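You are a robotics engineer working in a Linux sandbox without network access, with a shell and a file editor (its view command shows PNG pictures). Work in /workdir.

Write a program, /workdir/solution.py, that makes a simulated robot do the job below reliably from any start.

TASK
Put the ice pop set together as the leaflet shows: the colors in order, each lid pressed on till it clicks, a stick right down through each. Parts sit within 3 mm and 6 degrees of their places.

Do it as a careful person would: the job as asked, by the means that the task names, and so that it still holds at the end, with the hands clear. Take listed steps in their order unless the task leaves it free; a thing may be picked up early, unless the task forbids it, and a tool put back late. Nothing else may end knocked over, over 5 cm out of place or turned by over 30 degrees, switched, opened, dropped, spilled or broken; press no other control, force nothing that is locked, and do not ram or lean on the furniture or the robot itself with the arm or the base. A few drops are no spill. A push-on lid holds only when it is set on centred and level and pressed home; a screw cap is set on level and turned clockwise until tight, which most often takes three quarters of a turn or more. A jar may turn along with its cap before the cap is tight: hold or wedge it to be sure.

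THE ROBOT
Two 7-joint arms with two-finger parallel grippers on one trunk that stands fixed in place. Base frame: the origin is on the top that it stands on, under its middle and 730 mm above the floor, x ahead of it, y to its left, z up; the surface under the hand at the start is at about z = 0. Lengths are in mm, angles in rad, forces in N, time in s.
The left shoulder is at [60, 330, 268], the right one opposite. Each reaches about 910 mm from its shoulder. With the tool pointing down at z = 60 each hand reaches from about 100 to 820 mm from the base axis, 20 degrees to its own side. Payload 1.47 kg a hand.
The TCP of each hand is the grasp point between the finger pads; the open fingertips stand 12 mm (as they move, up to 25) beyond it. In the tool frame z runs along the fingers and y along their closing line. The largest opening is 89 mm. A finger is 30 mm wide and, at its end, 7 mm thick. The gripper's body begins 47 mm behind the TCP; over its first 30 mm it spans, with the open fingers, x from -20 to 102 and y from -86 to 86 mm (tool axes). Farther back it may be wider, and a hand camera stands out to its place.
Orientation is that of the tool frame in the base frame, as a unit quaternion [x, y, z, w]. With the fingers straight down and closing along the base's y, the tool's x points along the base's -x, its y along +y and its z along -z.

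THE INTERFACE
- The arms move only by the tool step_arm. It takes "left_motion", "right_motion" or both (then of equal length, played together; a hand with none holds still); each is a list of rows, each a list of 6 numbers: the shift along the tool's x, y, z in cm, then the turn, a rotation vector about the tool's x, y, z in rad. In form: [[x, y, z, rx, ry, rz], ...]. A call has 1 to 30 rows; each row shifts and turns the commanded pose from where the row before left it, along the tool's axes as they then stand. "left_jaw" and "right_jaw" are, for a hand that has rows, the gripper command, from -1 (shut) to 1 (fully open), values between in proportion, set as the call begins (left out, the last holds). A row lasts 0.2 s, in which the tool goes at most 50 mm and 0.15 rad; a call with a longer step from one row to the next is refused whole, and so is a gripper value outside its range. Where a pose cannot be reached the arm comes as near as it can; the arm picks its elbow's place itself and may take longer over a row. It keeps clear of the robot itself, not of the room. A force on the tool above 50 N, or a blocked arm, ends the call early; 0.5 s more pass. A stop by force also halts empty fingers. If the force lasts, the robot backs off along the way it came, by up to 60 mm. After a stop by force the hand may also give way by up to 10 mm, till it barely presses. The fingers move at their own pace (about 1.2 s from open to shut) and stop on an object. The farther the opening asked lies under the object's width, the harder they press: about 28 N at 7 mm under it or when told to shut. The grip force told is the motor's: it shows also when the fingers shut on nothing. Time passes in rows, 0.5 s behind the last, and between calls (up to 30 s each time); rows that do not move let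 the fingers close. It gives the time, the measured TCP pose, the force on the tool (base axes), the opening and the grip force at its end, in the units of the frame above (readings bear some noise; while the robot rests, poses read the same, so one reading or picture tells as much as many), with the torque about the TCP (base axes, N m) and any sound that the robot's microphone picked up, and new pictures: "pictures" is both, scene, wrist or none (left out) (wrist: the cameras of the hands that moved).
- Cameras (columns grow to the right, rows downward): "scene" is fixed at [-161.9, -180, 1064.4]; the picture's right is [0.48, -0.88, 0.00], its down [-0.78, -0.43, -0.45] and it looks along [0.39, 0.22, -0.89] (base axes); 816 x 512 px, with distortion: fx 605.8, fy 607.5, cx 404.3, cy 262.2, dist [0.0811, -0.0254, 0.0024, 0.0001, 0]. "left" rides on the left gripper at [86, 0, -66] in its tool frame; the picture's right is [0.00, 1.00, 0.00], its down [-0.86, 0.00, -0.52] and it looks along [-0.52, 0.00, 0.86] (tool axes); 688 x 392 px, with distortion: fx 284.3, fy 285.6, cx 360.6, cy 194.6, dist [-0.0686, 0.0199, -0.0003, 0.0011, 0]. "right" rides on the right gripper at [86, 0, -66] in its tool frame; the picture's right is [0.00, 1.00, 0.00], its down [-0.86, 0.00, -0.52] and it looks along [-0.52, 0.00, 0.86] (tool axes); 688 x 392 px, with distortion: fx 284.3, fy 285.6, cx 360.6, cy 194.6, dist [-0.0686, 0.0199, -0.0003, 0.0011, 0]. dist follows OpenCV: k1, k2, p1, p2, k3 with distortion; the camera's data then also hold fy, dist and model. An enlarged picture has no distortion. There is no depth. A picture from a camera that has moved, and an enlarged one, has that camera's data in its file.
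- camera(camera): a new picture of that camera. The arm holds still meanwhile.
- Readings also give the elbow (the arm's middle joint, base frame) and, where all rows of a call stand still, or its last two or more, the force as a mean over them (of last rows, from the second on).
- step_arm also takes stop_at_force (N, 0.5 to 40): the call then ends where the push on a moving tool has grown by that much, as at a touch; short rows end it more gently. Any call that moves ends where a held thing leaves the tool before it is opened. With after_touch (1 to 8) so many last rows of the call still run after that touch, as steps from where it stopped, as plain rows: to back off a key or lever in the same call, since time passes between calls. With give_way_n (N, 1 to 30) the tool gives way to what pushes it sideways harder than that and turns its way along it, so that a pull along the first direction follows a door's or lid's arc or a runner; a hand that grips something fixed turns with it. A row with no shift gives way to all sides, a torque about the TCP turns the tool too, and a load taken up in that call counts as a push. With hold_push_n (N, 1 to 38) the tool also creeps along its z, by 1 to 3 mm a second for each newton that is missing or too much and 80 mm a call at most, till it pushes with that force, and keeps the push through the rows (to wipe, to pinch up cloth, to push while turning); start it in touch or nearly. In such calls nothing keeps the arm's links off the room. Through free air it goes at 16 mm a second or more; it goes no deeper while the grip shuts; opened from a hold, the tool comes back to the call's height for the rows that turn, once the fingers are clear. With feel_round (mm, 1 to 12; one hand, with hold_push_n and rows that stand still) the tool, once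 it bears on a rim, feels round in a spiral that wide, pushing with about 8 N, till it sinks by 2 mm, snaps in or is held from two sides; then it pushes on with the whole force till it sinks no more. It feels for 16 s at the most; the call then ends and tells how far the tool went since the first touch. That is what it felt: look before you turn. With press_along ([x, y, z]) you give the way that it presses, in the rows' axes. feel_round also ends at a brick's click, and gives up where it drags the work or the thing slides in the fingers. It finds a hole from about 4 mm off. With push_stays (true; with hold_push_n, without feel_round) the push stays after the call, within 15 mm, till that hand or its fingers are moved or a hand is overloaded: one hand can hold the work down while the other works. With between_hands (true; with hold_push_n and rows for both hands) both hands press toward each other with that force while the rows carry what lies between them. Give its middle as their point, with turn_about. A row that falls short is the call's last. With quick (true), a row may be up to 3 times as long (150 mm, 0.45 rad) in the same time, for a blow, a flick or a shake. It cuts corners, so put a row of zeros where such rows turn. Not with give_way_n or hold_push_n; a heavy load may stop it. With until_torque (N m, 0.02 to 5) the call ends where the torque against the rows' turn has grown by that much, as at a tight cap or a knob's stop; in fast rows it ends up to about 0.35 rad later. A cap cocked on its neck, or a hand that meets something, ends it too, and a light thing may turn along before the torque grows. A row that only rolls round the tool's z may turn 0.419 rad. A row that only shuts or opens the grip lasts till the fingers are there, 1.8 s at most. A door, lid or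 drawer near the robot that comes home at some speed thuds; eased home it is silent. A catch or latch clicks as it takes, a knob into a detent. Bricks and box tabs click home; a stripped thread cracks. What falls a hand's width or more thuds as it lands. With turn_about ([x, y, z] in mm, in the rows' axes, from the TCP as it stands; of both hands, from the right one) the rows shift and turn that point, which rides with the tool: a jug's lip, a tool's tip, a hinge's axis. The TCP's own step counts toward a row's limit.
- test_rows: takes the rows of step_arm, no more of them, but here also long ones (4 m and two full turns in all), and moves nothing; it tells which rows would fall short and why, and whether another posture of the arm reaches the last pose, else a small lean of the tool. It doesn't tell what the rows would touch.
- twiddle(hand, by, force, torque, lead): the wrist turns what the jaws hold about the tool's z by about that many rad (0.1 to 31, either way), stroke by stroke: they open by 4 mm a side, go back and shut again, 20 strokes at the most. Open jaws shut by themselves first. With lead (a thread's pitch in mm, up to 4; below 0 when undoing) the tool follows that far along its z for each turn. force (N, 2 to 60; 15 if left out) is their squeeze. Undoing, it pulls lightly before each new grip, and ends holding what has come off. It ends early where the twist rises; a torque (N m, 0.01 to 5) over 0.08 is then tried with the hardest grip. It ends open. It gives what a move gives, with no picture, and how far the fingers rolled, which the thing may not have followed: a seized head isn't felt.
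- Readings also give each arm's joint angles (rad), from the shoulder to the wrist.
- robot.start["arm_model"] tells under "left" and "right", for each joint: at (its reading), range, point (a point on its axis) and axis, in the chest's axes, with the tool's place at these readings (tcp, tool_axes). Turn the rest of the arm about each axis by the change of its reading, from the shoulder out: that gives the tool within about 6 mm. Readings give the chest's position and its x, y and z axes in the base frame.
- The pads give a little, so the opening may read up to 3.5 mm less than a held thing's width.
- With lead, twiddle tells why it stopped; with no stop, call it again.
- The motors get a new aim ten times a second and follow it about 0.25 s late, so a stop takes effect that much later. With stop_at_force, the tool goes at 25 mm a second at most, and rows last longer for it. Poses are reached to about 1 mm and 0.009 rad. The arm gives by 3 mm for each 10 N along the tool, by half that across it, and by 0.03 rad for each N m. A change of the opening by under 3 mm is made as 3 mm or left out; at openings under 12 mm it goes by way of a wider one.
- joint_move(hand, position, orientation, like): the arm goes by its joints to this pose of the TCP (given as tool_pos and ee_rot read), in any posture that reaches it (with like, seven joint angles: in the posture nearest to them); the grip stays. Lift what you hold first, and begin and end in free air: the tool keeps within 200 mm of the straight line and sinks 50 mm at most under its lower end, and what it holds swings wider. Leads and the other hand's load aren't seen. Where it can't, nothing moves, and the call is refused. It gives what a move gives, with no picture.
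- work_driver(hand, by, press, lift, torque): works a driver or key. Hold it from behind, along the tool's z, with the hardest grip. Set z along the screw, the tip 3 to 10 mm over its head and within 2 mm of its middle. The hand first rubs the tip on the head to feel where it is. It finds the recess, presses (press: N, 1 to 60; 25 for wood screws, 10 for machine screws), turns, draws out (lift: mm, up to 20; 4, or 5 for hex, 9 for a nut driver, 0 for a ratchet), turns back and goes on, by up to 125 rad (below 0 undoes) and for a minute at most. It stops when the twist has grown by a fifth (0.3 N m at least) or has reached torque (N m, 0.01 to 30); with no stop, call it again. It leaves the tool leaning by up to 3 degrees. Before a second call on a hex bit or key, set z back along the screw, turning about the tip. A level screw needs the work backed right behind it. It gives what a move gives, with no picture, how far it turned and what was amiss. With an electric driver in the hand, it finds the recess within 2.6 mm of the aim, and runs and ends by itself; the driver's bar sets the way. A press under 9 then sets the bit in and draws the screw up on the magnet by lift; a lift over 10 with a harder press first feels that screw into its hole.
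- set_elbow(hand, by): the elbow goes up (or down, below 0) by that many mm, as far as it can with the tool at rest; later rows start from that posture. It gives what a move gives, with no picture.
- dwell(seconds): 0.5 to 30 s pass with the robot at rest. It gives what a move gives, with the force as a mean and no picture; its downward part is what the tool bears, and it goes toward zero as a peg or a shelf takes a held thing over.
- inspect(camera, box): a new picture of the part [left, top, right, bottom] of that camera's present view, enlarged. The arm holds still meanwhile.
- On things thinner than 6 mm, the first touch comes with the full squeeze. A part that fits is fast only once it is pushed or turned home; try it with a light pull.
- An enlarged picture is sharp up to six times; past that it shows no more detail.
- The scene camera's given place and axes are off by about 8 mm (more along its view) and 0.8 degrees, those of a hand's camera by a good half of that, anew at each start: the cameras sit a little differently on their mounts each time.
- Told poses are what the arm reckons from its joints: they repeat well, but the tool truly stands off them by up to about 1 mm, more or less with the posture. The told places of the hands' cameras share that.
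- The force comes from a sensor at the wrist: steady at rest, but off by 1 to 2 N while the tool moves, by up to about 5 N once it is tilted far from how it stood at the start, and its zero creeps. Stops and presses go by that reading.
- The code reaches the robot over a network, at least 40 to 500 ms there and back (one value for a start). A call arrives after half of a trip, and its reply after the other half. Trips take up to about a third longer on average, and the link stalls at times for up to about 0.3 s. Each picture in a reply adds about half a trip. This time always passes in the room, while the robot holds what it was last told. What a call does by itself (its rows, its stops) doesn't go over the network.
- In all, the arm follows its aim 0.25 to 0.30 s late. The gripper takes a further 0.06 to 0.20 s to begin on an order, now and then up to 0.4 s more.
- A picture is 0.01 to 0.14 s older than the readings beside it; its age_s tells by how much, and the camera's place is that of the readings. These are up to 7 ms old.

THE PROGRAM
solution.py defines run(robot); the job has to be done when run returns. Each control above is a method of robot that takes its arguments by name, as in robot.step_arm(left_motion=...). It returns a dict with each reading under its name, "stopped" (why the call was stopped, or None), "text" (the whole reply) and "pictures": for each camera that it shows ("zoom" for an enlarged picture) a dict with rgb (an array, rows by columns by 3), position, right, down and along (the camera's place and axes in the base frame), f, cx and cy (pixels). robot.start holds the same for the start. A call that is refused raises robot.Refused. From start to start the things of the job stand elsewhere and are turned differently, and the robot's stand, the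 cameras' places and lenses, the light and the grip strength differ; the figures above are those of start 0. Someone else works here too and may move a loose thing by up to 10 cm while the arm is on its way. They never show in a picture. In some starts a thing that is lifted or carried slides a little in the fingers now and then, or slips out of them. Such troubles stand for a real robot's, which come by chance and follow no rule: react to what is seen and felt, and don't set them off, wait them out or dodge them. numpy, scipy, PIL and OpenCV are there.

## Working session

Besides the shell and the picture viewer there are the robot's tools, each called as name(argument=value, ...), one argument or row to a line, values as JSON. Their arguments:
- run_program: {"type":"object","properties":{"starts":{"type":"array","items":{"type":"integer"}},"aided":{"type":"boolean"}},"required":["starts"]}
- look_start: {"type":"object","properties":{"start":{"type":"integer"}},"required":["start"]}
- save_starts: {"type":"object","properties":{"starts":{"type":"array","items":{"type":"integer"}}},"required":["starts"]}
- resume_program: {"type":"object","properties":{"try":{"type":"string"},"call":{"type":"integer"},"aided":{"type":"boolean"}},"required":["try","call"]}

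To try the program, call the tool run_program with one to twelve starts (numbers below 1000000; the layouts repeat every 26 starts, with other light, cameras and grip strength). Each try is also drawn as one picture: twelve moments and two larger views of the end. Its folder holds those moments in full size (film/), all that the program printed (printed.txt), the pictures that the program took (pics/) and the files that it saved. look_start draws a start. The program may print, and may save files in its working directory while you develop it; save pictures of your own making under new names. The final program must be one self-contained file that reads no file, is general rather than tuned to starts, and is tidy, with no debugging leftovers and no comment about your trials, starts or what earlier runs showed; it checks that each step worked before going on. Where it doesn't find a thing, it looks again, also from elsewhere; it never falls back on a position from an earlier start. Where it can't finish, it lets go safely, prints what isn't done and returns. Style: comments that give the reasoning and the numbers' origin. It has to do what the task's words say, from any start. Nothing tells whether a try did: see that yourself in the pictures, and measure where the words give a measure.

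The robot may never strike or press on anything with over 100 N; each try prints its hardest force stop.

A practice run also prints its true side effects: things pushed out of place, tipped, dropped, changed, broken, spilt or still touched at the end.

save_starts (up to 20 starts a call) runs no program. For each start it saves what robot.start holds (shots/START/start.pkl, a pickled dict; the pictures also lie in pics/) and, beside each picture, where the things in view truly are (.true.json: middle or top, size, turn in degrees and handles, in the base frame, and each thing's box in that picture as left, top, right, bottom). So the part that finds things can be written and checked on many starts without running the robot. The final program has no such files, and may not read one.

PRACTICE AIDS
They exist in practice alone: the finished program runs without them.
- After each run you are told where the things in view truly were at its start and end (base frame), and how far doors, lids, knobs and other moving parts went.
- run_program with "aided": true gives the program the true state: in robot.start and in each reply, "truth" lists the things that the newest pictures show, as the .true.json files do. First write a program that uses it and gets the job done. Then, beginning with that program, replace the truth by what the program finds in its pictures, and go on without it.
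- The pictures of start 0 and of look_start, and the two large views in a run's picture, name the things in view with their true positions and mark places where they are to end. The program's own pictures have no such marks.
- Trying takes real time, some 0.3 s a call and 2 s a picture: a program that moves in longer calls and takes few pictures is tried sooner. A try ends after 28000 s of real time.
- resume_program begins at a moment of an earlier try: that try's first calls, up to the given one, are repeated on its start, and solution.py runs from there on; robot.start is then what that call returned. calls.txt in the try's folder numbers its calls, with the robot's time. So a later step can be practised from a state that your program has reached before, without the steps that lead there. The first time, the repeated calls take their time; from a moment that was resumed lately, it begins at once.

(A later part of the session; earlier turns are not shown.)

```bash
cd /workdir && cat src/c_fitting.py src/g_survey.py
```

```text
# ---------------------------------------------------------------------------------------------
# Measuring: a part's edges are fitted to those in the pictures
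# ---------------------------------------------------------------------------------------------

def sample(image, pixels, outside=0.0):
    """The image at an array of pixels (rows x columns x 2), interpolated."""
    return cv2.remap(image, pixels.astype(np.float32), None, cv2.INTER_LINEAR,
                     borderMode=cv2.BORDER_CONSTANT, borderValue=[outside] * 4)


class Edges:
    """Points on the edges that a view should show of a thing: where they lie on the thing, the
    way inward in the picture and the paint that lies that way."""

    def __init__(self, view, thing, others):
        shape, pose = thing.shape, thing.pose
        eye_level = carry(inverse(pose), view.eye)[2]
        loops = [(paint, loop, False) for paint, loop in shape.marks if loop[0, 2] < eye_level]
        for piece in shape.pieces if shape.silhouette else ():
            pixels = view.project(carry(pose, piece.corners)).astype(np.float32)
            order = cv2.convexHull(pixels, clockwise=True, returnPoints=False)[:, 0]
            loops.append((thing.paint if shape.silhouette == "own" else "any", piece.corners[order], True))
        covered = view.draw(shape, pose)
        for other in others.things if thing.paint in COLOURS else ():
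            if other.paint == thing.paint:      # a lid has no outline against its mold
                covered |= view.silhouette(other)
        itself = Solids([thing])
        self.scale = view.scale_at(thing.middle)
        spacing = max(1.0, 3.0 / self.scale)
        points, normals, paints = [], [], []
        for paint, loop, is_silhouette in loops:
            loop = np.vstack([loop, loop[:1]])
            run = np.r_[0, np.cumsum(np.linalg.norm(np.diff(loop, axis=0), axis=1))]
            stops = np.arange(spacing / 2, run[-1], max(spacing, run[-1] / 300))
            here, ahead = (np.column_stack([np.interp(stops + by, run, c) for c in loop.T])
                           for by in (0, 0.02))
            pixels = view.project(carry(pose, here))
            way = view.project(carry(pose, ahead)) - pixels
            inward = unit(way)[:, ::-1] * (1, -1)
            keep = view.inside(pixels, 6) & (sample(view.clear.astype(np.uint8), pixels[None])[0] > 0)
            keep &= np.linalg.norm(way, axis=1) > 0.004 * self.scale      # not end on
            if is_silhouette:
                keep &= sample(covered, (pixels - 2.5 * inward)[None])[0] == 0
            elif paint == "any":
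                keep &= ~itself.hide(carry(pose, here), view.eye, margin=-0.3)
            points.append(here[keep])
            normals.append(inward[keep])
            paints += [paint] * int(keep.sum())
        points, normals = np.vstack(points), np.vstack(normals)
        keep = ~others.hide(carry(pose, points), view.eye)
        if shape.blind:
            keep &= ~shape.blind(points)
        self.view, self.points, self.normals = view, points[keep], normals[keep]
        self.paints = np.array(paints, dtype=str)[keep]

    def steps(self, pixels, blur, coarse=False):
        """By how much the paint rises inward, at rows of trial pixels for the points."""
        rise = np.zeros(pixels.shape[:2], np.float32)
        for paint in set(self.paints):
            mine = self.paints == paint
            slopes = sample(self.view.slopes(paint, blur, coarse), pixels[:, mine])
            half = slopes.shape[2] // 2
            across = (slopes[..., :half] * self.normals[mine, :1]
                      + slopes[..., half:] * self.normals[mine, 1:])
            rise[:, mine] = across[..., 0] if half == 1 else np.linalg.norm(across, axis=2)
        return rise

    def match(self, pose, reach):
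        """Looks up to reach pixels to both sides for the true edge; near ones count for more."""
        pixels = self.view.project(carry(pose, self.points))
        offsets = np.arange(-reach - 1, reach + 1.01, 0.5)
        rise = self.steps(pixels + offsets[:, None, None] * self.normals, 0.8)
        before, here, after = rise[:-2], rise[1:-1], rise[2:]
        merit = here * ((here >= before) & (here > after)) / (1 + (offsets[1:-1, None] / reach * 2) ** 2)
        pick = merit.argmax(0), np.arange(len(pixels))
        bend = np.minimum(before[pick] - 2 * here[pick] + after[pick], -1e-6)
        found = offsets[1:-1][pick[0]] + 0.25 * (before[pick] - after[pick]) / bend
        self.found = pixels + np.clip(found, -reach - 1, reach + 1)[:, None] * self.normals
        self.weight = smoothstep(here[pick], 0.02, 0.08) * (merit[pick] > 0)

    def misses(self, pose, inset=0.0):
        offsets = self.view.project(carry(pose, self.points)) - self.found
        return (offsets * self.normals).sum(1) + inset * self.scale


class Doubt:
    """How far a thing may be from its pose: standard deviations along and round the axes of a
    frame. By default that is the thing's own frame."""

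    def __init__(self, thing, spread, about=None):
        self.spread = np.maximum(np.array(spread, float), 1e-3)
        self.about = thing.pose if about is None else about
        self.within = inverse(self.about) @ thing.pose

    def pose(self, step):
        return self.about @ screw(step) @ self.within


def snap(edges, doubt):
    """The step within the doubt that lays most edge points on edges: a random search that
    narrows round its best, on ever sharper pictures. It needs no close first guess."""
    random = np.random.default_rng(0)
    best = np.zeros(6)
    for narrowing in (1.6, 0.45, 0.15):
        def pixels_at(step):
            return edges.view.project(carry(doubt.pose(step), edges.points))
        pixels = pixels_at(best)
        flow = np.array([pixels_at(best + 0.1 * change) - pixels for change in np.diag(doubt.spread)]) * 10
        trials = random.normal(0, narrowing, (900, 6)) * (np.arange(900) > 0)[:, None]
        blur = np.clip(0.2 * narrowing * np.sqrt((flow ** 2).sum((0, 2)).mean()), 1.0, 8.0)
        rise = edges.steps(pixels + np.tensordot(trials, flow, 1), round(blur), coarse=True)
        doubtful = ((best / doubt.spread + trials) ** 2).sum(1)
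        best = best + trials[(np.sqrt(np.maximum(rise, 0)).mean(1) - 0.002 * doubtful).argmax()] * doubt.spread
    return best


def fit(views, thing, others, spread, about=None, mount=None):
    """Gives the thing's pose and the share of its edge that lies on an edge of the pictures.
    With mount, the camera's mount is fitted as well and comes as a third result."""
    doubt = Doubt(thing, spread, about)
    # The unknowns: the pose; how far bevels and blur set the edges in, which would otherwise pass
    # for distance; and the mount.
    scale = np.r_[doubt.spread, 0.3, [3.0] * 3, [0.6] * 3][:7 if mount is None else 13]
    state = np.zeros(len(scale))
    groups = []
    for view in views:
        edges = Edges(view, thing, others)
        if len(edges.points) >= 15:
            loose = doubt if mount is None else Doubt(thing, (5, 5, 3, 0.5, 0.5, 1.5))
            step = snap(edges, loose)
            edges = Edges(view, thing.at(loose.pose(step)), others)
            if len(edges.points) >= 15:
                edges.match(loose.pose(step), 4)
                groups.append(edges)
                state[:6] = step if mount is None else 0

    def misses(state):
        if mount is not None:
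            for view in views:
                view.remount(mount @ screw(state[7:]))
        pose = doubt.pose(state[:6])
        return np.concatenate([edges.misses(pose, state[6]) for edges in groups])

    for tolerances in ((6, 3, 1.5), (1.5, 1, 0.8), (0.8, 0.8, 0.8)):
        if groups:
            # Neighbouring points err together, by the pixel and by the model's faults alike.
            weight = np.concatenate([edges.weight / (2.5 + (0.5 * edges.scale) ** 2) for edges in groups])
            for tolerance in tolerances:
                now = misses(state)
                slope = np.column_stack([misses(state + 0.01 * change) - now for change in np.diag(scale)]) * 100
                trust = weight / (1 + (now / tolerance) ** 2)
                state = state - scale * np.linalg.solve(slope.T * trust @ slope + np.eye(len(scale)),
                                                        slope.T * trust @ now + state / scale)
            misses(state)
        pose = doubt.pose(state[:6])
        groups = [edges for edges in (Edges(edges.view, thing.at(pose), others) for edges in groups)
                  if len(edges.points)]
        for edges in groups:
            edges.match(pose, 3)
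    found = [edges.weight * (abs(edges.misses(pose, state[6])) < 0.8 + 0.2 * edges.scale) for edges in groups]
    share = np.concatenate(found).mean() if found else 0.0
    return (pose, share) + (() if mount is None else (mount @ screw(state[7:]),))


# ---------------------------------------------------------------------------------------------
# Finding the set
# ---------------------------------------------------------------------------------------------

HEADROOM = 330.0        # a hand this high clears the leaflet, the tallest thing on the table
RACK_TOP = 160.0        # of the sticks in the finished set


class Survey(Workplace):
    """Knows the parts of the set and finds them on the table."""

    def __init__(self, robot):
        super().__init__(robot)
        self.board = Thing("leaflet", BOARD, "white")
        self.tray = Thing("tray", TRAY, "teal")
        self.block = Thing("stick block", BLOCK, "brown")
        self.plate = Thing("rack plate", PLATE, "white")
        self.stands = [Thing("stand", STAND, "white") for _ in range(2)]
        self.molds = [Thing(colour + " mold", MOLD, colour) for colour in COLOURS]
        self.lids = [Thing(colour + " lid", LID, colour) for colour in COLOURS]
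        self.sticks = [Thing("stick", STICK, "wood") for _ in COLOURS]
        for k, stick in enumerate(self.sticks):
            stick.base, stick.offset = self.block, frame((STICK_PITCH * (k - 2), 0, BLOCK_HOLE_FLOOR))
        # Large things come first: once found, they no longer confuse the search for the others.
        self.things = [self.board, self.tray, self.block, *self.sticks, self.plate, *self.molds,
                       *self.lids, *self.stands]
        self.cells = np.array(list(itertools.product(range(-240, 900, 60), range(-780, 781, 60), [20])), float)

    def find_everything(self):
        views = []
        for arm in self.arms:
            arm.view = View(self.robot.start["pictures"][arm.hand], arm.mount, arm.gap, robot=self.links(arm), arm=arm)
            views.append(arm.view)
        for arm in self.arms:
            self.glide(arm, shifted(arm.pose, max(HEADROOM + 30 - arm.pose[2, 3], 0) * UP), gap=LOOKING_GAP,
                       pause=5)
            views.append(self.look(arm))
        self.sides = find_table(views)
        self.floor = HEADROOM - 50      # until the leaflet is found, it might be anywhere
        interest = np.ones(len(self.cells))
        for arm in self.arms:
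            views += self.look_further(interest, [arm], 4)
            self.sides = find_table(views) or self.sides
        views = views[2:]
        self.identify(views, self.things)
        self.search(views, interest, [self.board, self.tray, self.plate])
        self.floor = STICK_LENGTH + 10
        for arm in self.arms[::-1]:
            self.calibrate(arm)
        # The same pictures show more once the cameras' true places are known.
        for view in views:
            view.remount(view.arm.mount)
        for thing in self.things:
            thing.pose = None
        self.search(views, interest, self.things)
        self.floor = 0.0

    def look_further(self, interest, arms, count=1):
        """Takes those pictures from above that show the most of the table's cells of interest,
        and lowers the interest in what they show."""
        shoulders = np.array([arm.kinematics.shoulder for arm in self.arms])
        wanted = np.linalg.norm(self.cells[:, None, :2] - shoulders[:, :2], axis=2).min(1) < 780
        wanted &= self.on_table(self.cells)
        fixed = Solids(self.fixed + [self.board] * (self.board.pose is not None))
        options, shows = [], []
        for arm in arms:
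            foot = arm.kinematics.shoulder * (1, 1, 0)
            bearings = np.sign(foot[1]) * np.arange(-120, 91, 15)
            poses = [tool_down(carry(frame(foot, bearing), (radius, 0, HEADROOM + 45)), bearing + turn, 31)
                     for bearing in bearings for radius in (260, 400, 540) for turn in (90, 180, 270)]
            for pose, joints in zip(*self.stations(arm, poses)):
                if pose[1, 3] * np.sign(foot[1]) > -120:      # the far side is the other arm's
                    view = arm.view.from_tool(pose)
                    shown = unit(self.cells - view.eye)[:, 2] ** 4 * wanted
                    shown[shown < 0.1] = 0
                    shown[shown > 0] *= view.sees(self.cells[shown > 0], fixed, 50)
                    options.append((arm, pose, joints))
                    shows.append(shown)
        chosen = []
        while options and len(chosen) < count:
            chosen.append((np.array(shows) @ interest).argmax())
            interest *= 1 - 0.8 * shows[chosen[-1]]
            shows[chosen[-1]] = 0 * interest
        views = []
        for arm, pose, _ in sorted((options[k] for k in chosen),
                                   key=lambda option: abs(option[2][0] - 2.5)):
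            try:
                self.go(arm, pose)
            except Blocked:
                continue
            if arm.gap > LOOKING_GAP + 5:
                self.set_jaws(arm, LOOKING_GAP)
            views.append(self.look(arm))
        return views

    def search(self, views, interest, things):
        """Looks for those of the things that have no pose, in more pictures if need be."""
        for attempt in range(7):
            self.identify(views, [thing for thing in things if thing.pose is None])
            missing = [thing.name for thing in things if thing.pose is None]
            if not missing:
                return
            if attempt < 6:
                views += self.look_further(interest, [arm for arm in self.arms if not arm.load], 2)
        raise Trouble("not found: " + ", ".join(missing))

    def find_again(self, thing):
        """Looks for a thing that has been moved or dropped, first near where it was. One that
        stood in the tray or the block may have gone along with that."""
        interest = 0.02 + np.exp(-(np.linalg.norm(self.cells - thing.middle * (1, 1, 0), axis=1) / 130) ** 2)
        floor, self.floor = self.floor, RACK_TOP + 10
        try:
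            views = self.look_further(interest, [arm for arm in self.arms if not arm.load], 3)
            for sought in filter(None, (thing.base, thing)):
                group = [sought] + [rider for rider in self.things if rider.base is sought]
                before = [member.pose for member in group]
                for member, pose in zip(group, before):
                    member.pose, member.former, member.offset = None, pose, inverse(before[0]) @ pose
                try:
                    self.search(views, interest, [sought])
                    if sought.shape in FALLEN and (lean_of(sought.pose) > 1 or sought.pose[2, 3] > 1):
                        self.look_closely(sought)
                finally:
                    # What stands where it stood, in the tray or the block, keeps its finer measure.
                    moved = sought.pose is not None and (
                        (sought is thing and not thing.base) or distance(sought.pose, before[0]) > 6
                        or lean_of(sought.pose) > 10)
                    for member, pose in zip(group, before) if not moved else ():
                        member.pose = pose
                if moved:
                    sought.base, sought.seated = None, False
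                    return
        finally:
            self.floor = floor

    def look_closely(self, part):
        """Enlarged pictures from several sides tell better how a fallen part lies."""
        for arm in sorted(self.arms, key=lambda arm: np.linalg.norm(arm.kinematics.shoulder - part.middle)):
            if not arm.load and (views := self.circle(arm, part)):
                part.former, part.pose = part.pose, None
                self.identify(views, [part])
                part.pose = part.former if part.pose is None else part.pose
                return

    def on_table(self, points):
        inside = np.linalg.norm(points[..., :2], axis=-1) < 1000
        for normal, place, seen in self.sides:
            inside &= points @ normal < place + (0 if seen else 300)
        return inside

    def identify(self, views, things):
        """Gives those of the things a pose that the views show well enough."""
        for thing in things:
            if thing.pose is not None:
                continue
            astray = thing.former is not None and thing.shape in FALLEN
            leans = [BOARD_LEAN if thing is self.board else 0] * (thing.shape is not STICK)
            search = Search(views, thing, self.known(thing), self.on_table)
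            score, pose = max(map(search.on_the_table, leans + (FALLEN[thing.shape] if astray else [])),
                              key=lambda pair: pair[0], default=(0, None))
            spread = (4, 4, 0, 0, 0, 3 * (bool(thing.shape.period) or astray))
            # With more freedom any pose fits a little better, so a propped one must fit clearly better.
            if astray and (propped := search.anywhere())[0] > score + 0.07:
                note("propped", round(score, 2), pose)
                (score, pose), spread = propped, (3, 3, 3, 4, 4, 4)
            if score > 0.38:
                pose, share = fit(views, thing.at(pose), Solids(self.known(thing)), spread,
                                  frame(thing.at(pose).middle, yaw_of(pose)))
                thing.pose = restated(thing.shape, pose)
                note("identify", thing.name, round(score, 2), round(float(share), 2), thing.pose)
            else:
                note("not identified", thing.name, round(score, 2), pose)
            if thing in (self.tray, self.block) and thing.pose is not None:
                if thing.former is not None and thing.pose[:3, 0] @ thing.former[:3, 0] < 0:
                    thing.pose = thing.pose @ frame(yaw=180)
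                for rider in self.things:
                    if rider.base is thing:
                        rider.pose = thing.pose @ rider.offset

    def circle(self, arm, thing):
        """Enlarged pictures of a thing, with what stands in it, from up to four unlike sides;
        none if the hand cannot get to three."""
        if arm.gap > LOOKING_GAP + 5:
            self.set_jaws(arm, LOOKING_GAP)
        group = [thing] + [rider for rider in self.things if rider.base is thing]
        corners = np.vstack([carry(member.pose, member.shape.corners) for member in group])
        poses = []
        for yaw, tilt, reach in itertools.product(range(0, 360, 20), (0, 25), (200, 260, 340)):
            camera = tool_down((0, 0, 0), yaw, tilt) @ TOOL_TO_CAMERA
            # The fingers are below the picture's middle, so the part goes above it.
            poses.append(tool_down(corners.mean(0) - carry(camera, (0, -0.2 * reach, reach)), yaw, tilt))
        poses, joints = self.stations(arm, poses)
        others = Solids(self.known(*group) + self.fixed)
        points = carry(thing.pose, list(itertools.product(
            *(np.linspace(low, high, 3 + int((high - low) / 35))[1:-1]
              for low, high in zip(thing.shape.low, thing.shape.high)))))
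        view = arm.view.with_gap(arm.gap)
        merit = np.array([view.from_tool(pose).sees(points, others, 8).mean() for pose in poses])
        merit = (merit > 0.6) * (merit - poses[:, 2, 3] / 1000)
        turns = Rotation.from_matrix(poses[:, :3, :3]) if len(poses) else []
        chosen, unlike = [], np.ones(len(poses))
        while len(chosen) < 4 and (merit * unlike > 0.1).any():
            chosen.append((merit * unlike).argmax())
            unlike = np.minimum(unlike, (turns * turns[int(chosen[-1])].inv()).magnitude() / np.pi)
        views = []
        for k in sorted(chosen, key=lambda k: joints[k, 6]) if len(chosen) > 2 else ():
            try:
                self.go(arm, poses[k])
            except Blocked:
                continue
            views += filter(None, [self.zoom(arm, corners, 15)])
        return views if len(views) > 2 else []

    def calibrate(self, arm):
        """Finds where the camera truly sits, from pictures of one part from unlike sides. The
        plate's long crisp edges serve best; the tray does where the plate is hard to get at."""
        for thing in (self.plate, self.tray, self.plate, self.tray):
            if views := self.circle(arm, thing):
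                pose, share, mount = fit(views, thing, Solids(self.known(thing) + self.fixed),
                                         (10, 10, 0.7, 0.1, 0.1, 2), mount=arm.mount)
                note("calibrate", arm.hand, thing.name, len(views), round(float(share), 2), pose, mount)
                if share > 0.6:
                    arm.mount, thing.pose = mount, pose
                    return
        raise Trouble(f"the {arm.hand} camera could not be calibrated")
```

```bash
cd /workdir && cat src/e_arms.py src/f_robot.py
```

```text
# ---------------------------------------------------------------------------------------------
# The arms: kinematics, clearance and ways through the room
# ---------------------------------------------------------------------------------------------

JOINT_MARGIN = 0.06     # rad kept from each joint's ends, so that small corrections still fit
ROOM_MARGIN = 14.0      # what the arm's links keep from everything, over what the fingers keep
TRAVEL_MARGIN = 28.0    # on long moves, which the robot does not follow exactly

# The stand between the arms: the camera mast's bracket, its foot and its leaning pole.
MAST = [Thing("robot", Shape([box((-130, 74), (-29, 29), (55, 97)), lathe((50, 0), (50, 60))]),
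              pose=np.eye(4)),
        capsule((5, 0, 95), (-270, 0, 950), 28)]
# An arm's foot, column and shoulder, and the plugs at its back.
COLUMN = Shape([lathe((64, 0), (64, 14)), lathe((50, 14), (50, 200)), lathe((85, 200), (85, 325)),
                box((-100, -40), (-32, 32), (10, 60))])
# The robot keeps a hand out of this much of its own column, as test_rows tells, and about 30 mm
# from the other arm.
GUARD = Shape([lathe((70, 0), (70, 112), centre=(14, 0)), lathe((66, 112), (66, 330), centre=(6, 0)),
               COLUMN.pieces[-1]])
ARM_MARGIN = 30.0
KEEP_OUT = Shape(GUARD.pieces + [lathe((85 + ARM_MARGIN, 185), (85 + ARM_MARGIN, 345))])


def hand_balls(gap):
    """(x, y, z, radius) of balls that fill the hand, in the tool frame. All but the fingers
    are made larger than they are by part of the room's margin."""
    tip, half = fingertip_reach(gap), gap / 2
    balls = []
    for side in (-1, 1):
        balls += [(x, side * (half + 3.5), tip - back, 3.5)
                  for x in (-11.5, -4, 4, 11.5) for back in (3.5, 11, 19, 28)]
        balls += [(x, side * (half + 6), tip - back, 7) for x in (-6, 6) for back in (22, 34)]
        balls += [(0, side * (half + 6), tip - 48, 16), (0, side * (half + 16), tip - 64, 20),
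                  (0, side * max(half + 16, 45), -66, 26), (0, side * 34, -88, 36)]
    balls += [(0, 0, -70, 26), (-18, 0, -108, 44), (0, 0, -150, 50), (0, 0, -195, 52),
              (86, 0, -67, 24), (72, 0, -98, 22), (50, 0, -128, 24)]
    return np.array(balls, float)


def load_balls(shape, grip):
    """Balls that fill a held part, in the tool frame."""
    balls = []
    for piece in shape.pieces:
        half = piece.size[:3] + piece.size[3] * np.array([1, 1, 0])
        radius = max(half.min(), 8.0) if piece.size[3] == 0 else piece.size[3]
        spans = np.maximum(half - radius, 0)
        axes = [np.linspace(-span, span, 1 + int(np.ceil(2 * span / max(1.5 * radius, 15))))
                for span in spans]
        balls += [(*carry(grip, piece.middle + offset), radius) for offset in itertools.product(*axes)]
    return np.array(balls)


class Kinematics:
    """One arm's joints, for many postures at once."""

    # Balls that fill the arm, as the scene camera shows it: each lies that share of the way between
    # two points of the skeleton, that far out along the elbow's axis, and has that radius.
    BALLS = ((0, 1, 0.4, 0, 80), (0, 1, 0.7, 0, 55), (2, 3, 0, 0, 50), (2, 3, 0, 70, 50), (2, 3, 0.5, 80, 42),
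             (2, 3, 1, 70, 48), (2, 3, 1, 0, 55), (3, 4, 0.33, 0, 60), (3, 4, 0.67, 0, 65), (4, 5, 0, 0, 62),
             (4, 5, 1, 0, 55))

    def __init__(self, start, hand):
        model = start["arm_model"][hand]
        chest = frame(start["chest position"])
        chest[:3, :3] = np.array(start["chest axes"]).T
        self.zero = np.array(model["at"])
        self.low, self.high = np.array(model["range"]).T + [[JOINT_MARGIN], [-JOINT_MARGIN]]
        self.points = carry(chest, model["point"])
        self.axes = unit(np.array(model["axis"]) @ chest[:3, :3].T)
        tool = frame(model["tcp"])
        tool[:3, :3] = Rotation.from_matrix(np.array(model["tool_axes"]).T).as_matrix()
        self.tool = chest @ tool
        self.shoulder = self.points[0]
        foot = frame(self.shoulder - 268 * UP)
        self.column, self.guard, self.keep_out = (Thing("robot", shape, pose=foot)
                                                  for shape in (COLUMN, GUARD, KEEP_OUT))

    def forward(self, joints):
        """The tool's poses, and the joints' points and axes, for rows of joint angles."""
        joints = np.atleast_2d(joints)
        turn, shift = np.tile(np.eye(3), (len(joints), 1, 1)), np.zeros((len(joints), 3))
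        points, axes = [], []
        for point, axis, angle in zip(self.points, self.axes, (joints - self.zero).T):
            points.append(turn @ point + shift)
            axes.append(turn @ axis)
            cross = np.cross(np.eye(3), axis)
            turn = turn @ (np.eye(3) + np.sin(angle)[:, None, None] * cross
                           + (1 - np.cos(angle))[:, None, None] * (cross @ cross))
            shift = points[-1] - turn @ point
        poses = np.tile(np.eye(4), (len(joints), 1, 1))
        poses[:, :3, :3], poses[:, :3, 3] = turn, shift
        return poses @ self.tool, np.stack(points, 1), np.stack(axes, 1)

    def solve(self, targets):
        """Joint angles for tool poses, elbow up and in the arm's own upright plane, and whether
        each is reached within the joints' ranges."""
        targets = np.array(targets).reshape(-1, 4, 4)
        wrists = targets[:, :3, 3] - 247 * targets[:, :3, 2] - self.shoulder
        joints = np.tile([0, 0.1, 0, 1.8, 0, 1.2, 0], (len(targets), 1))
        joints[:, 0] = np.arctan2(wrists[:, 1], wrists[:, 0]) * np.sign(self.axes[0, 2])
        poses, _, axes = self.forward(joints)
        roll = poses[:, :3, :3].transpose(0, 2, 1) @ targets[:, :3, :3]
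        joints[:, 6] = (np.arctan2(roll[:, 1, 0] - roll[:, 0, 1], roll[:, 0, 0] + roll[:, 1, 1])
                        * np.sign((axes[:, 6] * poses[:, :3, 2]).sum(1)))
        free = [0, 1, 3, 4, 5, 6]
        busy = np.arange(len(targets))
        for _ in range(25):
            poses, points, axes = self.forward(joints[busy])
            error = np.c_[(targets[busy, :3, 3] - poses[:, :3, 3]) / 300,
                          np.cross(poses[:, :3, :3], targets[busy, :3, :3], axis=1).sum(2) / 2]
            slope = np.concatenate([np.cross(axes, poses[:, None, :3, 3] - points) / 300, axes], 2)[:, free]
            step = np.linalg.solve(slope @ slope.transpose(0, 2, 1) + 1e-3 * np.eye(6),
                                   slope @ error[..., None])[..., 0]
            joints[np.ix_(busy, free)] += step / np.maximum(abs(step).max(1, keepdims=True) / 0.4, 1)
            busy = busy[abs(error).max(1) > 5e-4]
            if not len(busy):
                break
        joints[:, [0, 6]] = wrapped(joints[:, [0, 6]], 2 * np.pi)
        reached = ((joints > self.low) & (joints < self.high)).all(1) & (joints[:, 3] > 0.55)   # not stretched out
        reached[busy] = False
        return joints, reached

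    def skeleton(self, joints):
        """Tool poses, the line from the shoulder over the elbow to the flange, and the direction
        in which the elbow's housing stands out."""
        poses, points, axes = self.forward(joints)
        away = unit(((points[:, 4] - points[:, 3]) * axes[:, 4]).sum(1, keepdims=True) * axes[:, 4])
        line = np.stack([points[:, 1], points[:, 2], points[:, 3], points[:, 4] - 250 * away,
                         points[:, 4], poses[:, :3, 3] - 235 * poses[:, :3, 2]], 1)
        return poses, line, -np.sign(self.axes[0, 2]) * axes[:, 3]

    def links(self, joints, keep_out=False):
        """The arm as things, or the space that the other arm has to leave to it. The last three
        are its wrist and hand."""
        (pose,), (line,), (out,) = self.skeleton(joints)
        body, camera, tcp = carry(pose, [(0, 0, -60), (86, 0, -67), (0, 0, 0)])
        links = [(line[0], line[1], 80), (line[2] + 35 * out, line[3] + 35 * out, 85), (line[3], line[4], 65),
                 (line[4], line[5], 62), (line[5], body, 75), (camera, tcp, 35)]
        return ([self.keep_out if keep_out else self.column]
                + [capsule(start, end, radius + keep_out * ARM_MARGIN / 2) for start, end, radius in links])


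class Room:
    """What one arm has to keep clear of, with the hand open by gap and these balls as its load.
    The hand also keeps above the level floor."""

    def __init__(self, kinematics, things, walls, gap, load=(), floor=0.0):
        self.kinematics, self.walls, self.floor = kinematics, walls, floor
        self.solids, self.column, self.guard = Solids(things), Solids([kinematics.column]), Solids([kinematics.guard])
        self.balls = np.vstack([hand_balls(gap), np.reshape(load, (-1, 4))])
        self.loaded = np.arange(len(self.balls)) >= len(hand_balls(gap))

    def clearance(self, joints, grasping=False):
        """The least distance in each posture. Grasping fingers may come close to what is below them."""
        kin = self.kinematics
        poses, line, out = kin.skeleton(joints)
        hand = self.balls[:, :3] @ poses[:, :3, :3].transpose(0, 2, 1) + poses[:, None, :3, 3]
        arm = np.stack([line[:, a] + share * (line[:, b] - line[:, a]) + aside * out
                        for a, b, share, aside, _ in kin.BALLS], 1)
        centres = np.concatenate([arm, hand], 1)
        radii = np.r_[[ball[4] + ROOM_MARGIN for ball in kin.BALLS], self.balls[:, 3]]
        gaps, tips = np.empty(centres.shape[:2]), grasping & (radii < 10)
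        for group in (radii > 30, radii <= 30):
            gaps[:, group] = self.solids.distance((centres + 3 * tips[:, None] * UP)[:, group], radii[group].max() + 40)
        gaps -= radii
        for normal, place in self.walls:
            gaps = np.minimum(gaps, place - ROOM_MARGIN - centres @ normal - radii)
        height = centres[..., 2] - radii
        height[:, len(kin.BALLS):] -= self.floor
        gaps = np.minimum(gaps, np.where(tips & (height > 0.5), np.inf, height))
        upper = line[:, 1:2] - line[:, :1]
        share = np.clip(((hand - line[:, :1]) * upper).sum(2) / (upper ** 2).sum(2), 0, 1)
        own = np.minimum(np.linalg.norm(hand - line[:, :1] - share[..., None] * upper, axis=2) - 60,
                         np.where(self.loaded, self.column.distance(hand, 100), self.guard.distance(hand, 100)))
        return np.minimum(np.minimum(gaps.min(1), (own - self.balls[:, 3]).min(1)), 40.0)

    def way(self, start, goal, margin, attempt):
        """Postures to pass on the way from start to goal, each reached from the last by turning
        the joints evenly; None if there is no such way. It is the shortest way through a net
        of postures above and around the two, whose links are tested as they are needed."""
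        kin = self.kinematics
        ends = self.clearance([start, goal])
        targets = []
        for pose in kin.forward([start, goal])[0]:
            outward = unit((pose[:3, 3] - kin.shoulder) * (1, 1, 0))
            targets += [shifted(pose, rise * UP + out * outward)
                        for rise in (0, 60, 130, 220) for out in (0, -70, 70) if rise or out]
        near, reached = kin.solve(targets)
        nodes = [start, goal, *near[reached]]
        # Between them the fingers point down, 220 to 400 mm out from the shoulder and 300 to 540 up.
        # Later attempts add postures drawn by lot, which also lead round the two ends.
        swings = np.linspace(start[0] + start[2], goal[0], 5)
        folds = ((-0.65, 2.3), (-0.25, 2.1), (-0.4, 1.85), (-0.55, 1.6))
        grid = [(swing, *fold, roll) for swing, fold, roll in
                itertools.product(swings, folds, np.linspace(start[6], goal[6], 3))]
        lot = np.random.default_rng(attempt)
        grid += list(lot.uniform((swings.min() - 0.6, -0.8, 1.4, min(start[6], goal[6]) - 0.5),
                                 (swings.max() + 0.6, 0.1, 2.9, max(start[6], goal[6]) + 0.5),
                                 (150 * bool(attempt), 4)))
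        nodes += [np.clip((swing, lift, 0, bend, 0, np.pi - lift - bend, roll), kin.low, kin.high)
                  for swing, lift, bend, roll in grid]
        nodes = np.array(nodes)
        # Counting long links dearer than their length keeps the tests on those likely to be free.
        lengths = np.linalg.norm((nodes[:, None] - nodes) * (1, 1, 0.7, 0.8, 0.4, 0.4, 0.25), axis=2)
        lengths = lengths ** (1.7 if attempt else 1) + 0.25
        if attempt > 1:
            lengths[0, 1] = np.inf
        tight = 2 + np.flatnonzero(self.clearance(nodes[2:]) < min(margin, ends.min()))
        lengths[tight] = lengths[:, tight] = np.inf
        tested = set()
        for _ in range(700 if attempt else 150):
            costs, before = dijkstra(np.where(np.isfinite(lengths), lengths, 0), indices=0,
                                     return_predecessors=True)
            if not np.isfinite(costs[1]):
                return None
            chain = [1]
            while chain[0]:
                chain.insert(0, before[chain[0]])
            for a, b in zip(chain, chain[1:]):
                if (a, b) not in tested:
                    share = np.linspace(0, 1, 6 + int(abs(nodes[b] - nodes[a]).max() / 0.06))
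                    postures = nodes[a] + share[:, None] * (nodes[b] - nodes[a])
                    # Near its two ends the way may be as tight as they are.
                    places = kin.forward(np.vstack([start, goal, postures]))[0][:, :3, 3]
                    away = np.linalg.norm(places[2:, None] - places[:2], axis=2)
                    need = np.minimum((ends - 3 + 0.1 * away).min(1), margin)
                    if (self.clearance(postures) < need).any():
                        lengths[a, b] = np.inf
                        break
                    tested.add((a, b))
            else:
                return list(nodes[chain[1:]])
        return None


# ---------------------------------------------------------------------------------------------
# The robot in its room: moving and taking pictures
# ---------------------------------------------------------------------------------------------

WIDEST = 88.8           # the opening at a jaw command of 1
LOOKING_GAP = 10.0      # nearly shut fingers hide the least of the picture


class Arm:
    """One arm, as the latest readings tell it."""

    def __init__(self, hand, start, readings):
        self.hand, self.readings = hand, readings
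        self.kinematics = Kinematics(start, hand)
        self.mount = np.eye(4)      # the camera's true pose in its told one
        self.view = None            # its latest wide picture
        self.load = None
        self.parked = False

    @property
    def pose(self):
        pose = frame(self.readings[self.hand + "_tool_pos"])
        pose[:3, :3] = Rotation.from_quat(self.readings[self.hand + "_ee_rot"]).as_matrix()
        return pose

    @property
    def joints(self):
        return np.array(self.readings[self.hand + "_joint angles"], float)

    @property
    def gap(self):
        return self.readings[self.hand + "_finger_gap"]

    @property
    def force(self):
        return np.array(self.readings[self.hand + "_contact_force"], float)


def rows_through(poses, stride, swing=0.1):
    """step_arm's rows along straight lines through the poses, at most stride mm and swing rad a row."""
    rows = []
    for here, there in zip(poses, poses[1:]):
        change = inverse(here) @ there
        turn = Rotation.from_matrix(change[:3, :3]).as_rotvec()
        count = int(np.ceil(max(distance(here, there) / stride, np.linalg.norm(turn) / swing, 1e-6)))
        for k in range(count):
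            shift = Rotation.from_rotvec(turn * k / count).inv().apply(change[:3, 3]) / count
            rows.append([*(shift / 10).tolist(), *(turn / count).tolist()])
    return rows


class Workplace:
    """The robot, and what it knows of the things around it."""

    def __init__(self, robot):
        self.robot = robot
        self.readings = dict(robot.start)
        self.arms = [Arm(hand, robot.start, self.readings) for hand in HANDS]
        self.fixed = MAST + [arm.kinematics.column for arm in self.arms]
        self.things = []
        self.sides = []             # of the table
        self.floor = 0.0            # the hands keep above this level
        self.at_rest = True

    def call(self, control, **arguments):
        try:
            self.readings.update(getattr(self.robot, control)(**arguments))
        except self.robot.Refused as refusal:
            raise Refusal(f"{control} was refused: {refusal}") from refusal
        self.at_rest = control == "dwell"
        for arm in self.arms:
            part = arm.load
            if part:
                part.pose = arm.pose @ part.grip
                if arm.gap < 1.5 or "left the tool" in (self.readings["stopped"] or ""):
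                    arm.load = None
                    raise Dropped(part, "slipped out of the hand")

    @property
    def walls(self):
        """A wall rises from the table's far edge, and the robot may stand at an angle to it. So
        each edge that faces within 70 degrees of straight ahead is taken for a wall."""
        return [(normal, place) for normal, place, _ in self.sides if normal[0] > 0.34]

    def other(self, arm):
        return self.arms[arm is self.arms[0]]

    def known(self, *but):
        return [thing for thing in self.things if thing.pose is not None and thing not in but]

    def links(self, arm):
        """What this arm's camera may see of the robot."""
        other = self.other(arm)
        return MAST + arm.kinematics.links(arm.joints)[:-3] + other.kinematics.links(other.joints)

    def room(self, arm, gap, but=(), load=(), floor=None):
        """The room for a plan; the other arm will make way, all but its column."""
        fixed = MAST + [self.other(arm).kinematics.keep_out]
        return Room(arm.kinematics, self.known(arm.load, *but) + fixed, self.walls, gap, load,
                    self.floor if floor is None else floor)

    def reach(self, arm, poses):
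        """Joint angles for the poses, and which are reached. A hand swings about 450 mm wide of
        its shoulder, so it cannot get past a wall that is closer than that."""
        kin = arm.kinematics
        joints, reached = kin.solve(poses)
        for normal, place in self.walls:
            if place - kin.shoulder @ normal < 450:
                facing = np.arctan2(normal[1], normal[0]) * np.sign(kin.axes[0, 2])
                reached &= (joints[:, 0] > facing) == (arm.joints[0] + arm.joints[2] > facing)
        return joints, reached

    # Moving ------------------------------------------------------------------------------------

    def glide(self, arm, *poses, stride=35.0, gap=None, pause=0, **options):
        """Short straight moves. They count from the measured pose, so they also take up what the
        arm lags behind its aim."""
        rows = rows_through([arm.pose, *poses], stride) + [[0.0] * 6] * pause
        if gap is not None:
            options[arm.hand + "_jaw"] = float(np.clip(2 * gap / WIDEST - 1, -1, 1))
        arm.parked = False
        for first in range(0, len(rows), 30):
            self.call("step_arm", **{arm.hand + "_motion": rows[first:first + 30]}, **options)
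            if self.readings["stopped"]:
                break
        self.at_rest = pause > 1
        return not self.readings["stopped"]

    def can_glide(self, arm, *poses):
        rows = rows_through([arm.pose, *poses], np.inf, np.inf)
        reply = self.robot.test_rows(**{arm.hand + "_motion": rows[:30]})
        note("test_rows", reply["text"][:150])
        return len(rows) <= 30 and "short: row" not in reply["text"]

    def set_jaws(self, arm, gap):
        parked = arm.parked
        self.glide(arm, gap=gap, pause=1)
        arm.parked = parked

    def travel(self, arm, pose):
        """A long move, by the joints, round everything that is known."""
        kin, other = arm.kinematics, self.other(arm)
        (goal,), (reached,) = kin.solve(pose)
        load = load_balls(arm.load.shape, arm.load.grip) if arm.load else ()
        obstacles = self.known(arm.load) + MAST + other.kinematics.links(other.joints, True)
        room = Room(kin, obstacles, self.walls, arm.gap, load, self.floor)
        arm.parked = False
        for share, attempt in ((1, 0), (1, 1), (0.5, 0), (0.5, 2), (0.5, 3)) * reached.item():
            way = room.way(arm.joints, goal, share * TRAVEL_MARGIN, attempt)
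            if not way:
                continue
            # joint_move keeps near the straight line, so wide swings go in pieces.
            stops = [like for a, b in zip([arm.joints] + way, way)
                     for like in np.linspace(a, b, 2 + int(abs(b - a)[:6].max() / 1.1))[1:]]
            if all(self.turn_joints(arm, *stop) for stop in zip([*kin.forward(stops)[0][:-1], pose], stops)):
                return
        raise Blocked(f"the {arm.hand} arm finds no way to {np.round(pose[:3, 3])}")

    def turn_joints(self, arm, pose, like):
        """Tells whether it got there. Close to the robot itself joint_move refuses; rows may
        still take the same way."""
        try:
            self.call("joint_move", hand=arm.hand, position=pose[:3, 3].tolist(), like=like.tolist(),
                      orientation=Rotation.from_matrix(pose[:3, :3]).as_quat().tolist())
        except Refusal:
            postures = np.linspace(arm.joints, like, 3 + int(abs(like - arm.joints).max() / 0.15))
            poses = [*arm.kinematics.forward(postures[1:-1])[0], pose]
            if not self.can_glide(arm, *poses):
                return False
            self.glide(arm, *poses, stride=25.0, pause=2)
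        if self.readings["stopped"]:
            raise Blocked(f"the {arm.hand} arm was stopped: {self.readings['stopped']}")
        return distance(arm.pose, pose) < 10 and abs(arm.joints - like).max() < 0.7

    def park(self, arm, postures=None):
        """Swings the arm away from the work, and clear of these postures of the other arm."""
        kin, other = arm.kinematics, self.other(arm)
        postures = [other.joints] if postures is None else postures

        def spare(things):
            return Room(other.kinematics, things, [], WIDEST / 2).clearance(postures, True).min()

        if arm.parked and spare(kin.links(arm.joints, True)) > spare([kin.keep_out]) - 5:
            return
        side = np.sign(kin.shoulder[1])
        poses, joints = self.stations(arm, [
            tool_down(carry(frame(kin.shoulder * (1, 1, 0), side * bearing), (radius, 0, z)), side * bearing + 180)
            for bearing in range(-140, 161, 20)
            for radius, z in ((220, 540), (300, 400), (370, 400), (440, 400), (320, 560))])
        if len(poses):
            places = poses[:, :3, 3]
            # Far from the work and the other arm, but not stretched out over the table's edge.
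            costs = (-np.minimum(np.linalg.norm(places[:, :2] - (300, -150 * side), axis=1), 750) / 30
                     + np.linalg.norm(places[:, :2] - kin.shoulder[:2], axis=1) / 50
                     + abs(joints - arm.joints)[:, :4].sum(1)
                     - [spare(kin.links(each, True)) for each in joints])
            for k in costs.argsort()[:3]:
                try:
                    self.travel(arm, poses[k])
                except Blocked:
                    continue
                arm.parked = True
                return
        raise Blocked(f"there is no place to park the {arm.hand} arm")

    def go(self, arm, pose, postures=None):
        """Travels there once the other arm has made way for that, or for these postures."""
        self.park(self.other(arm), arm.kinematics.solve(pose)[0] if postures is None else postures)
        self.travel(arm, pose)

    # Looking -----------------------------------------------------------------------------------

    def settle(self):
        """A picture is older than its camera's told place, so the arm has to be still."""
        if not self.at_rest:
            self.call("dwell", seconds=0.5)

    def look(self, arm):
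        self.settle()
        picture = self.robot.camera(camera=arm.hand)["pictures"][arm.hand]
        arm.view = View(picture, arm.mount, arm.gap, robot=self.links(arm), arm=arm)
        return arm.view

    def zoom(self, arm, points, margin):
        """An enlarged picture of these points and margin mm around them; None if out of view."""
        self.settle()
        wide = arm.view.from_tool(arm.pose)
        wide.remount(arm.mount)
        pixels = wide.project(points)
        border = margin * wide.scale_at(points.mean(0)) + 5
        size = np.array([wide.width, wide.height])
        low, high = np.clip([pixels.min(0) - border, pixels.max(0) + border], 0, size - 1)
        if (high - low < 12).any():
            return None
        # The enlarged picture has the wide one's shape; more than six times shows nothing new.
        half = size * np.clip(((high - low) / size).max(), 1 / 6, 1) / 2
        middle = np.clip((low + high) / 2, half, size - half)
        window = [int(v) for v in (*np.ceil(middle - half), *np.floor(middle + half))]
        picture = self.robot.inspect(camera=arm.hand, box=window)["pictures"]["zoom"]
        return View(picture, arm.mount, arm.gap, arm.view.gray, self.links(arm), arm)

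    def stations(self, arm, poses):
        """Those of the poses that the empty hand can go to with room to spare, and their joints."""
        joints, reached = self.reach(arm, poses)
        if reached.any():
            reached[reached] = self.room(arm, arm.gap).clearance(joints[reached]) > TRAVEL_MARGIN
        return np.array(poses)[reached], joints[reached]
```

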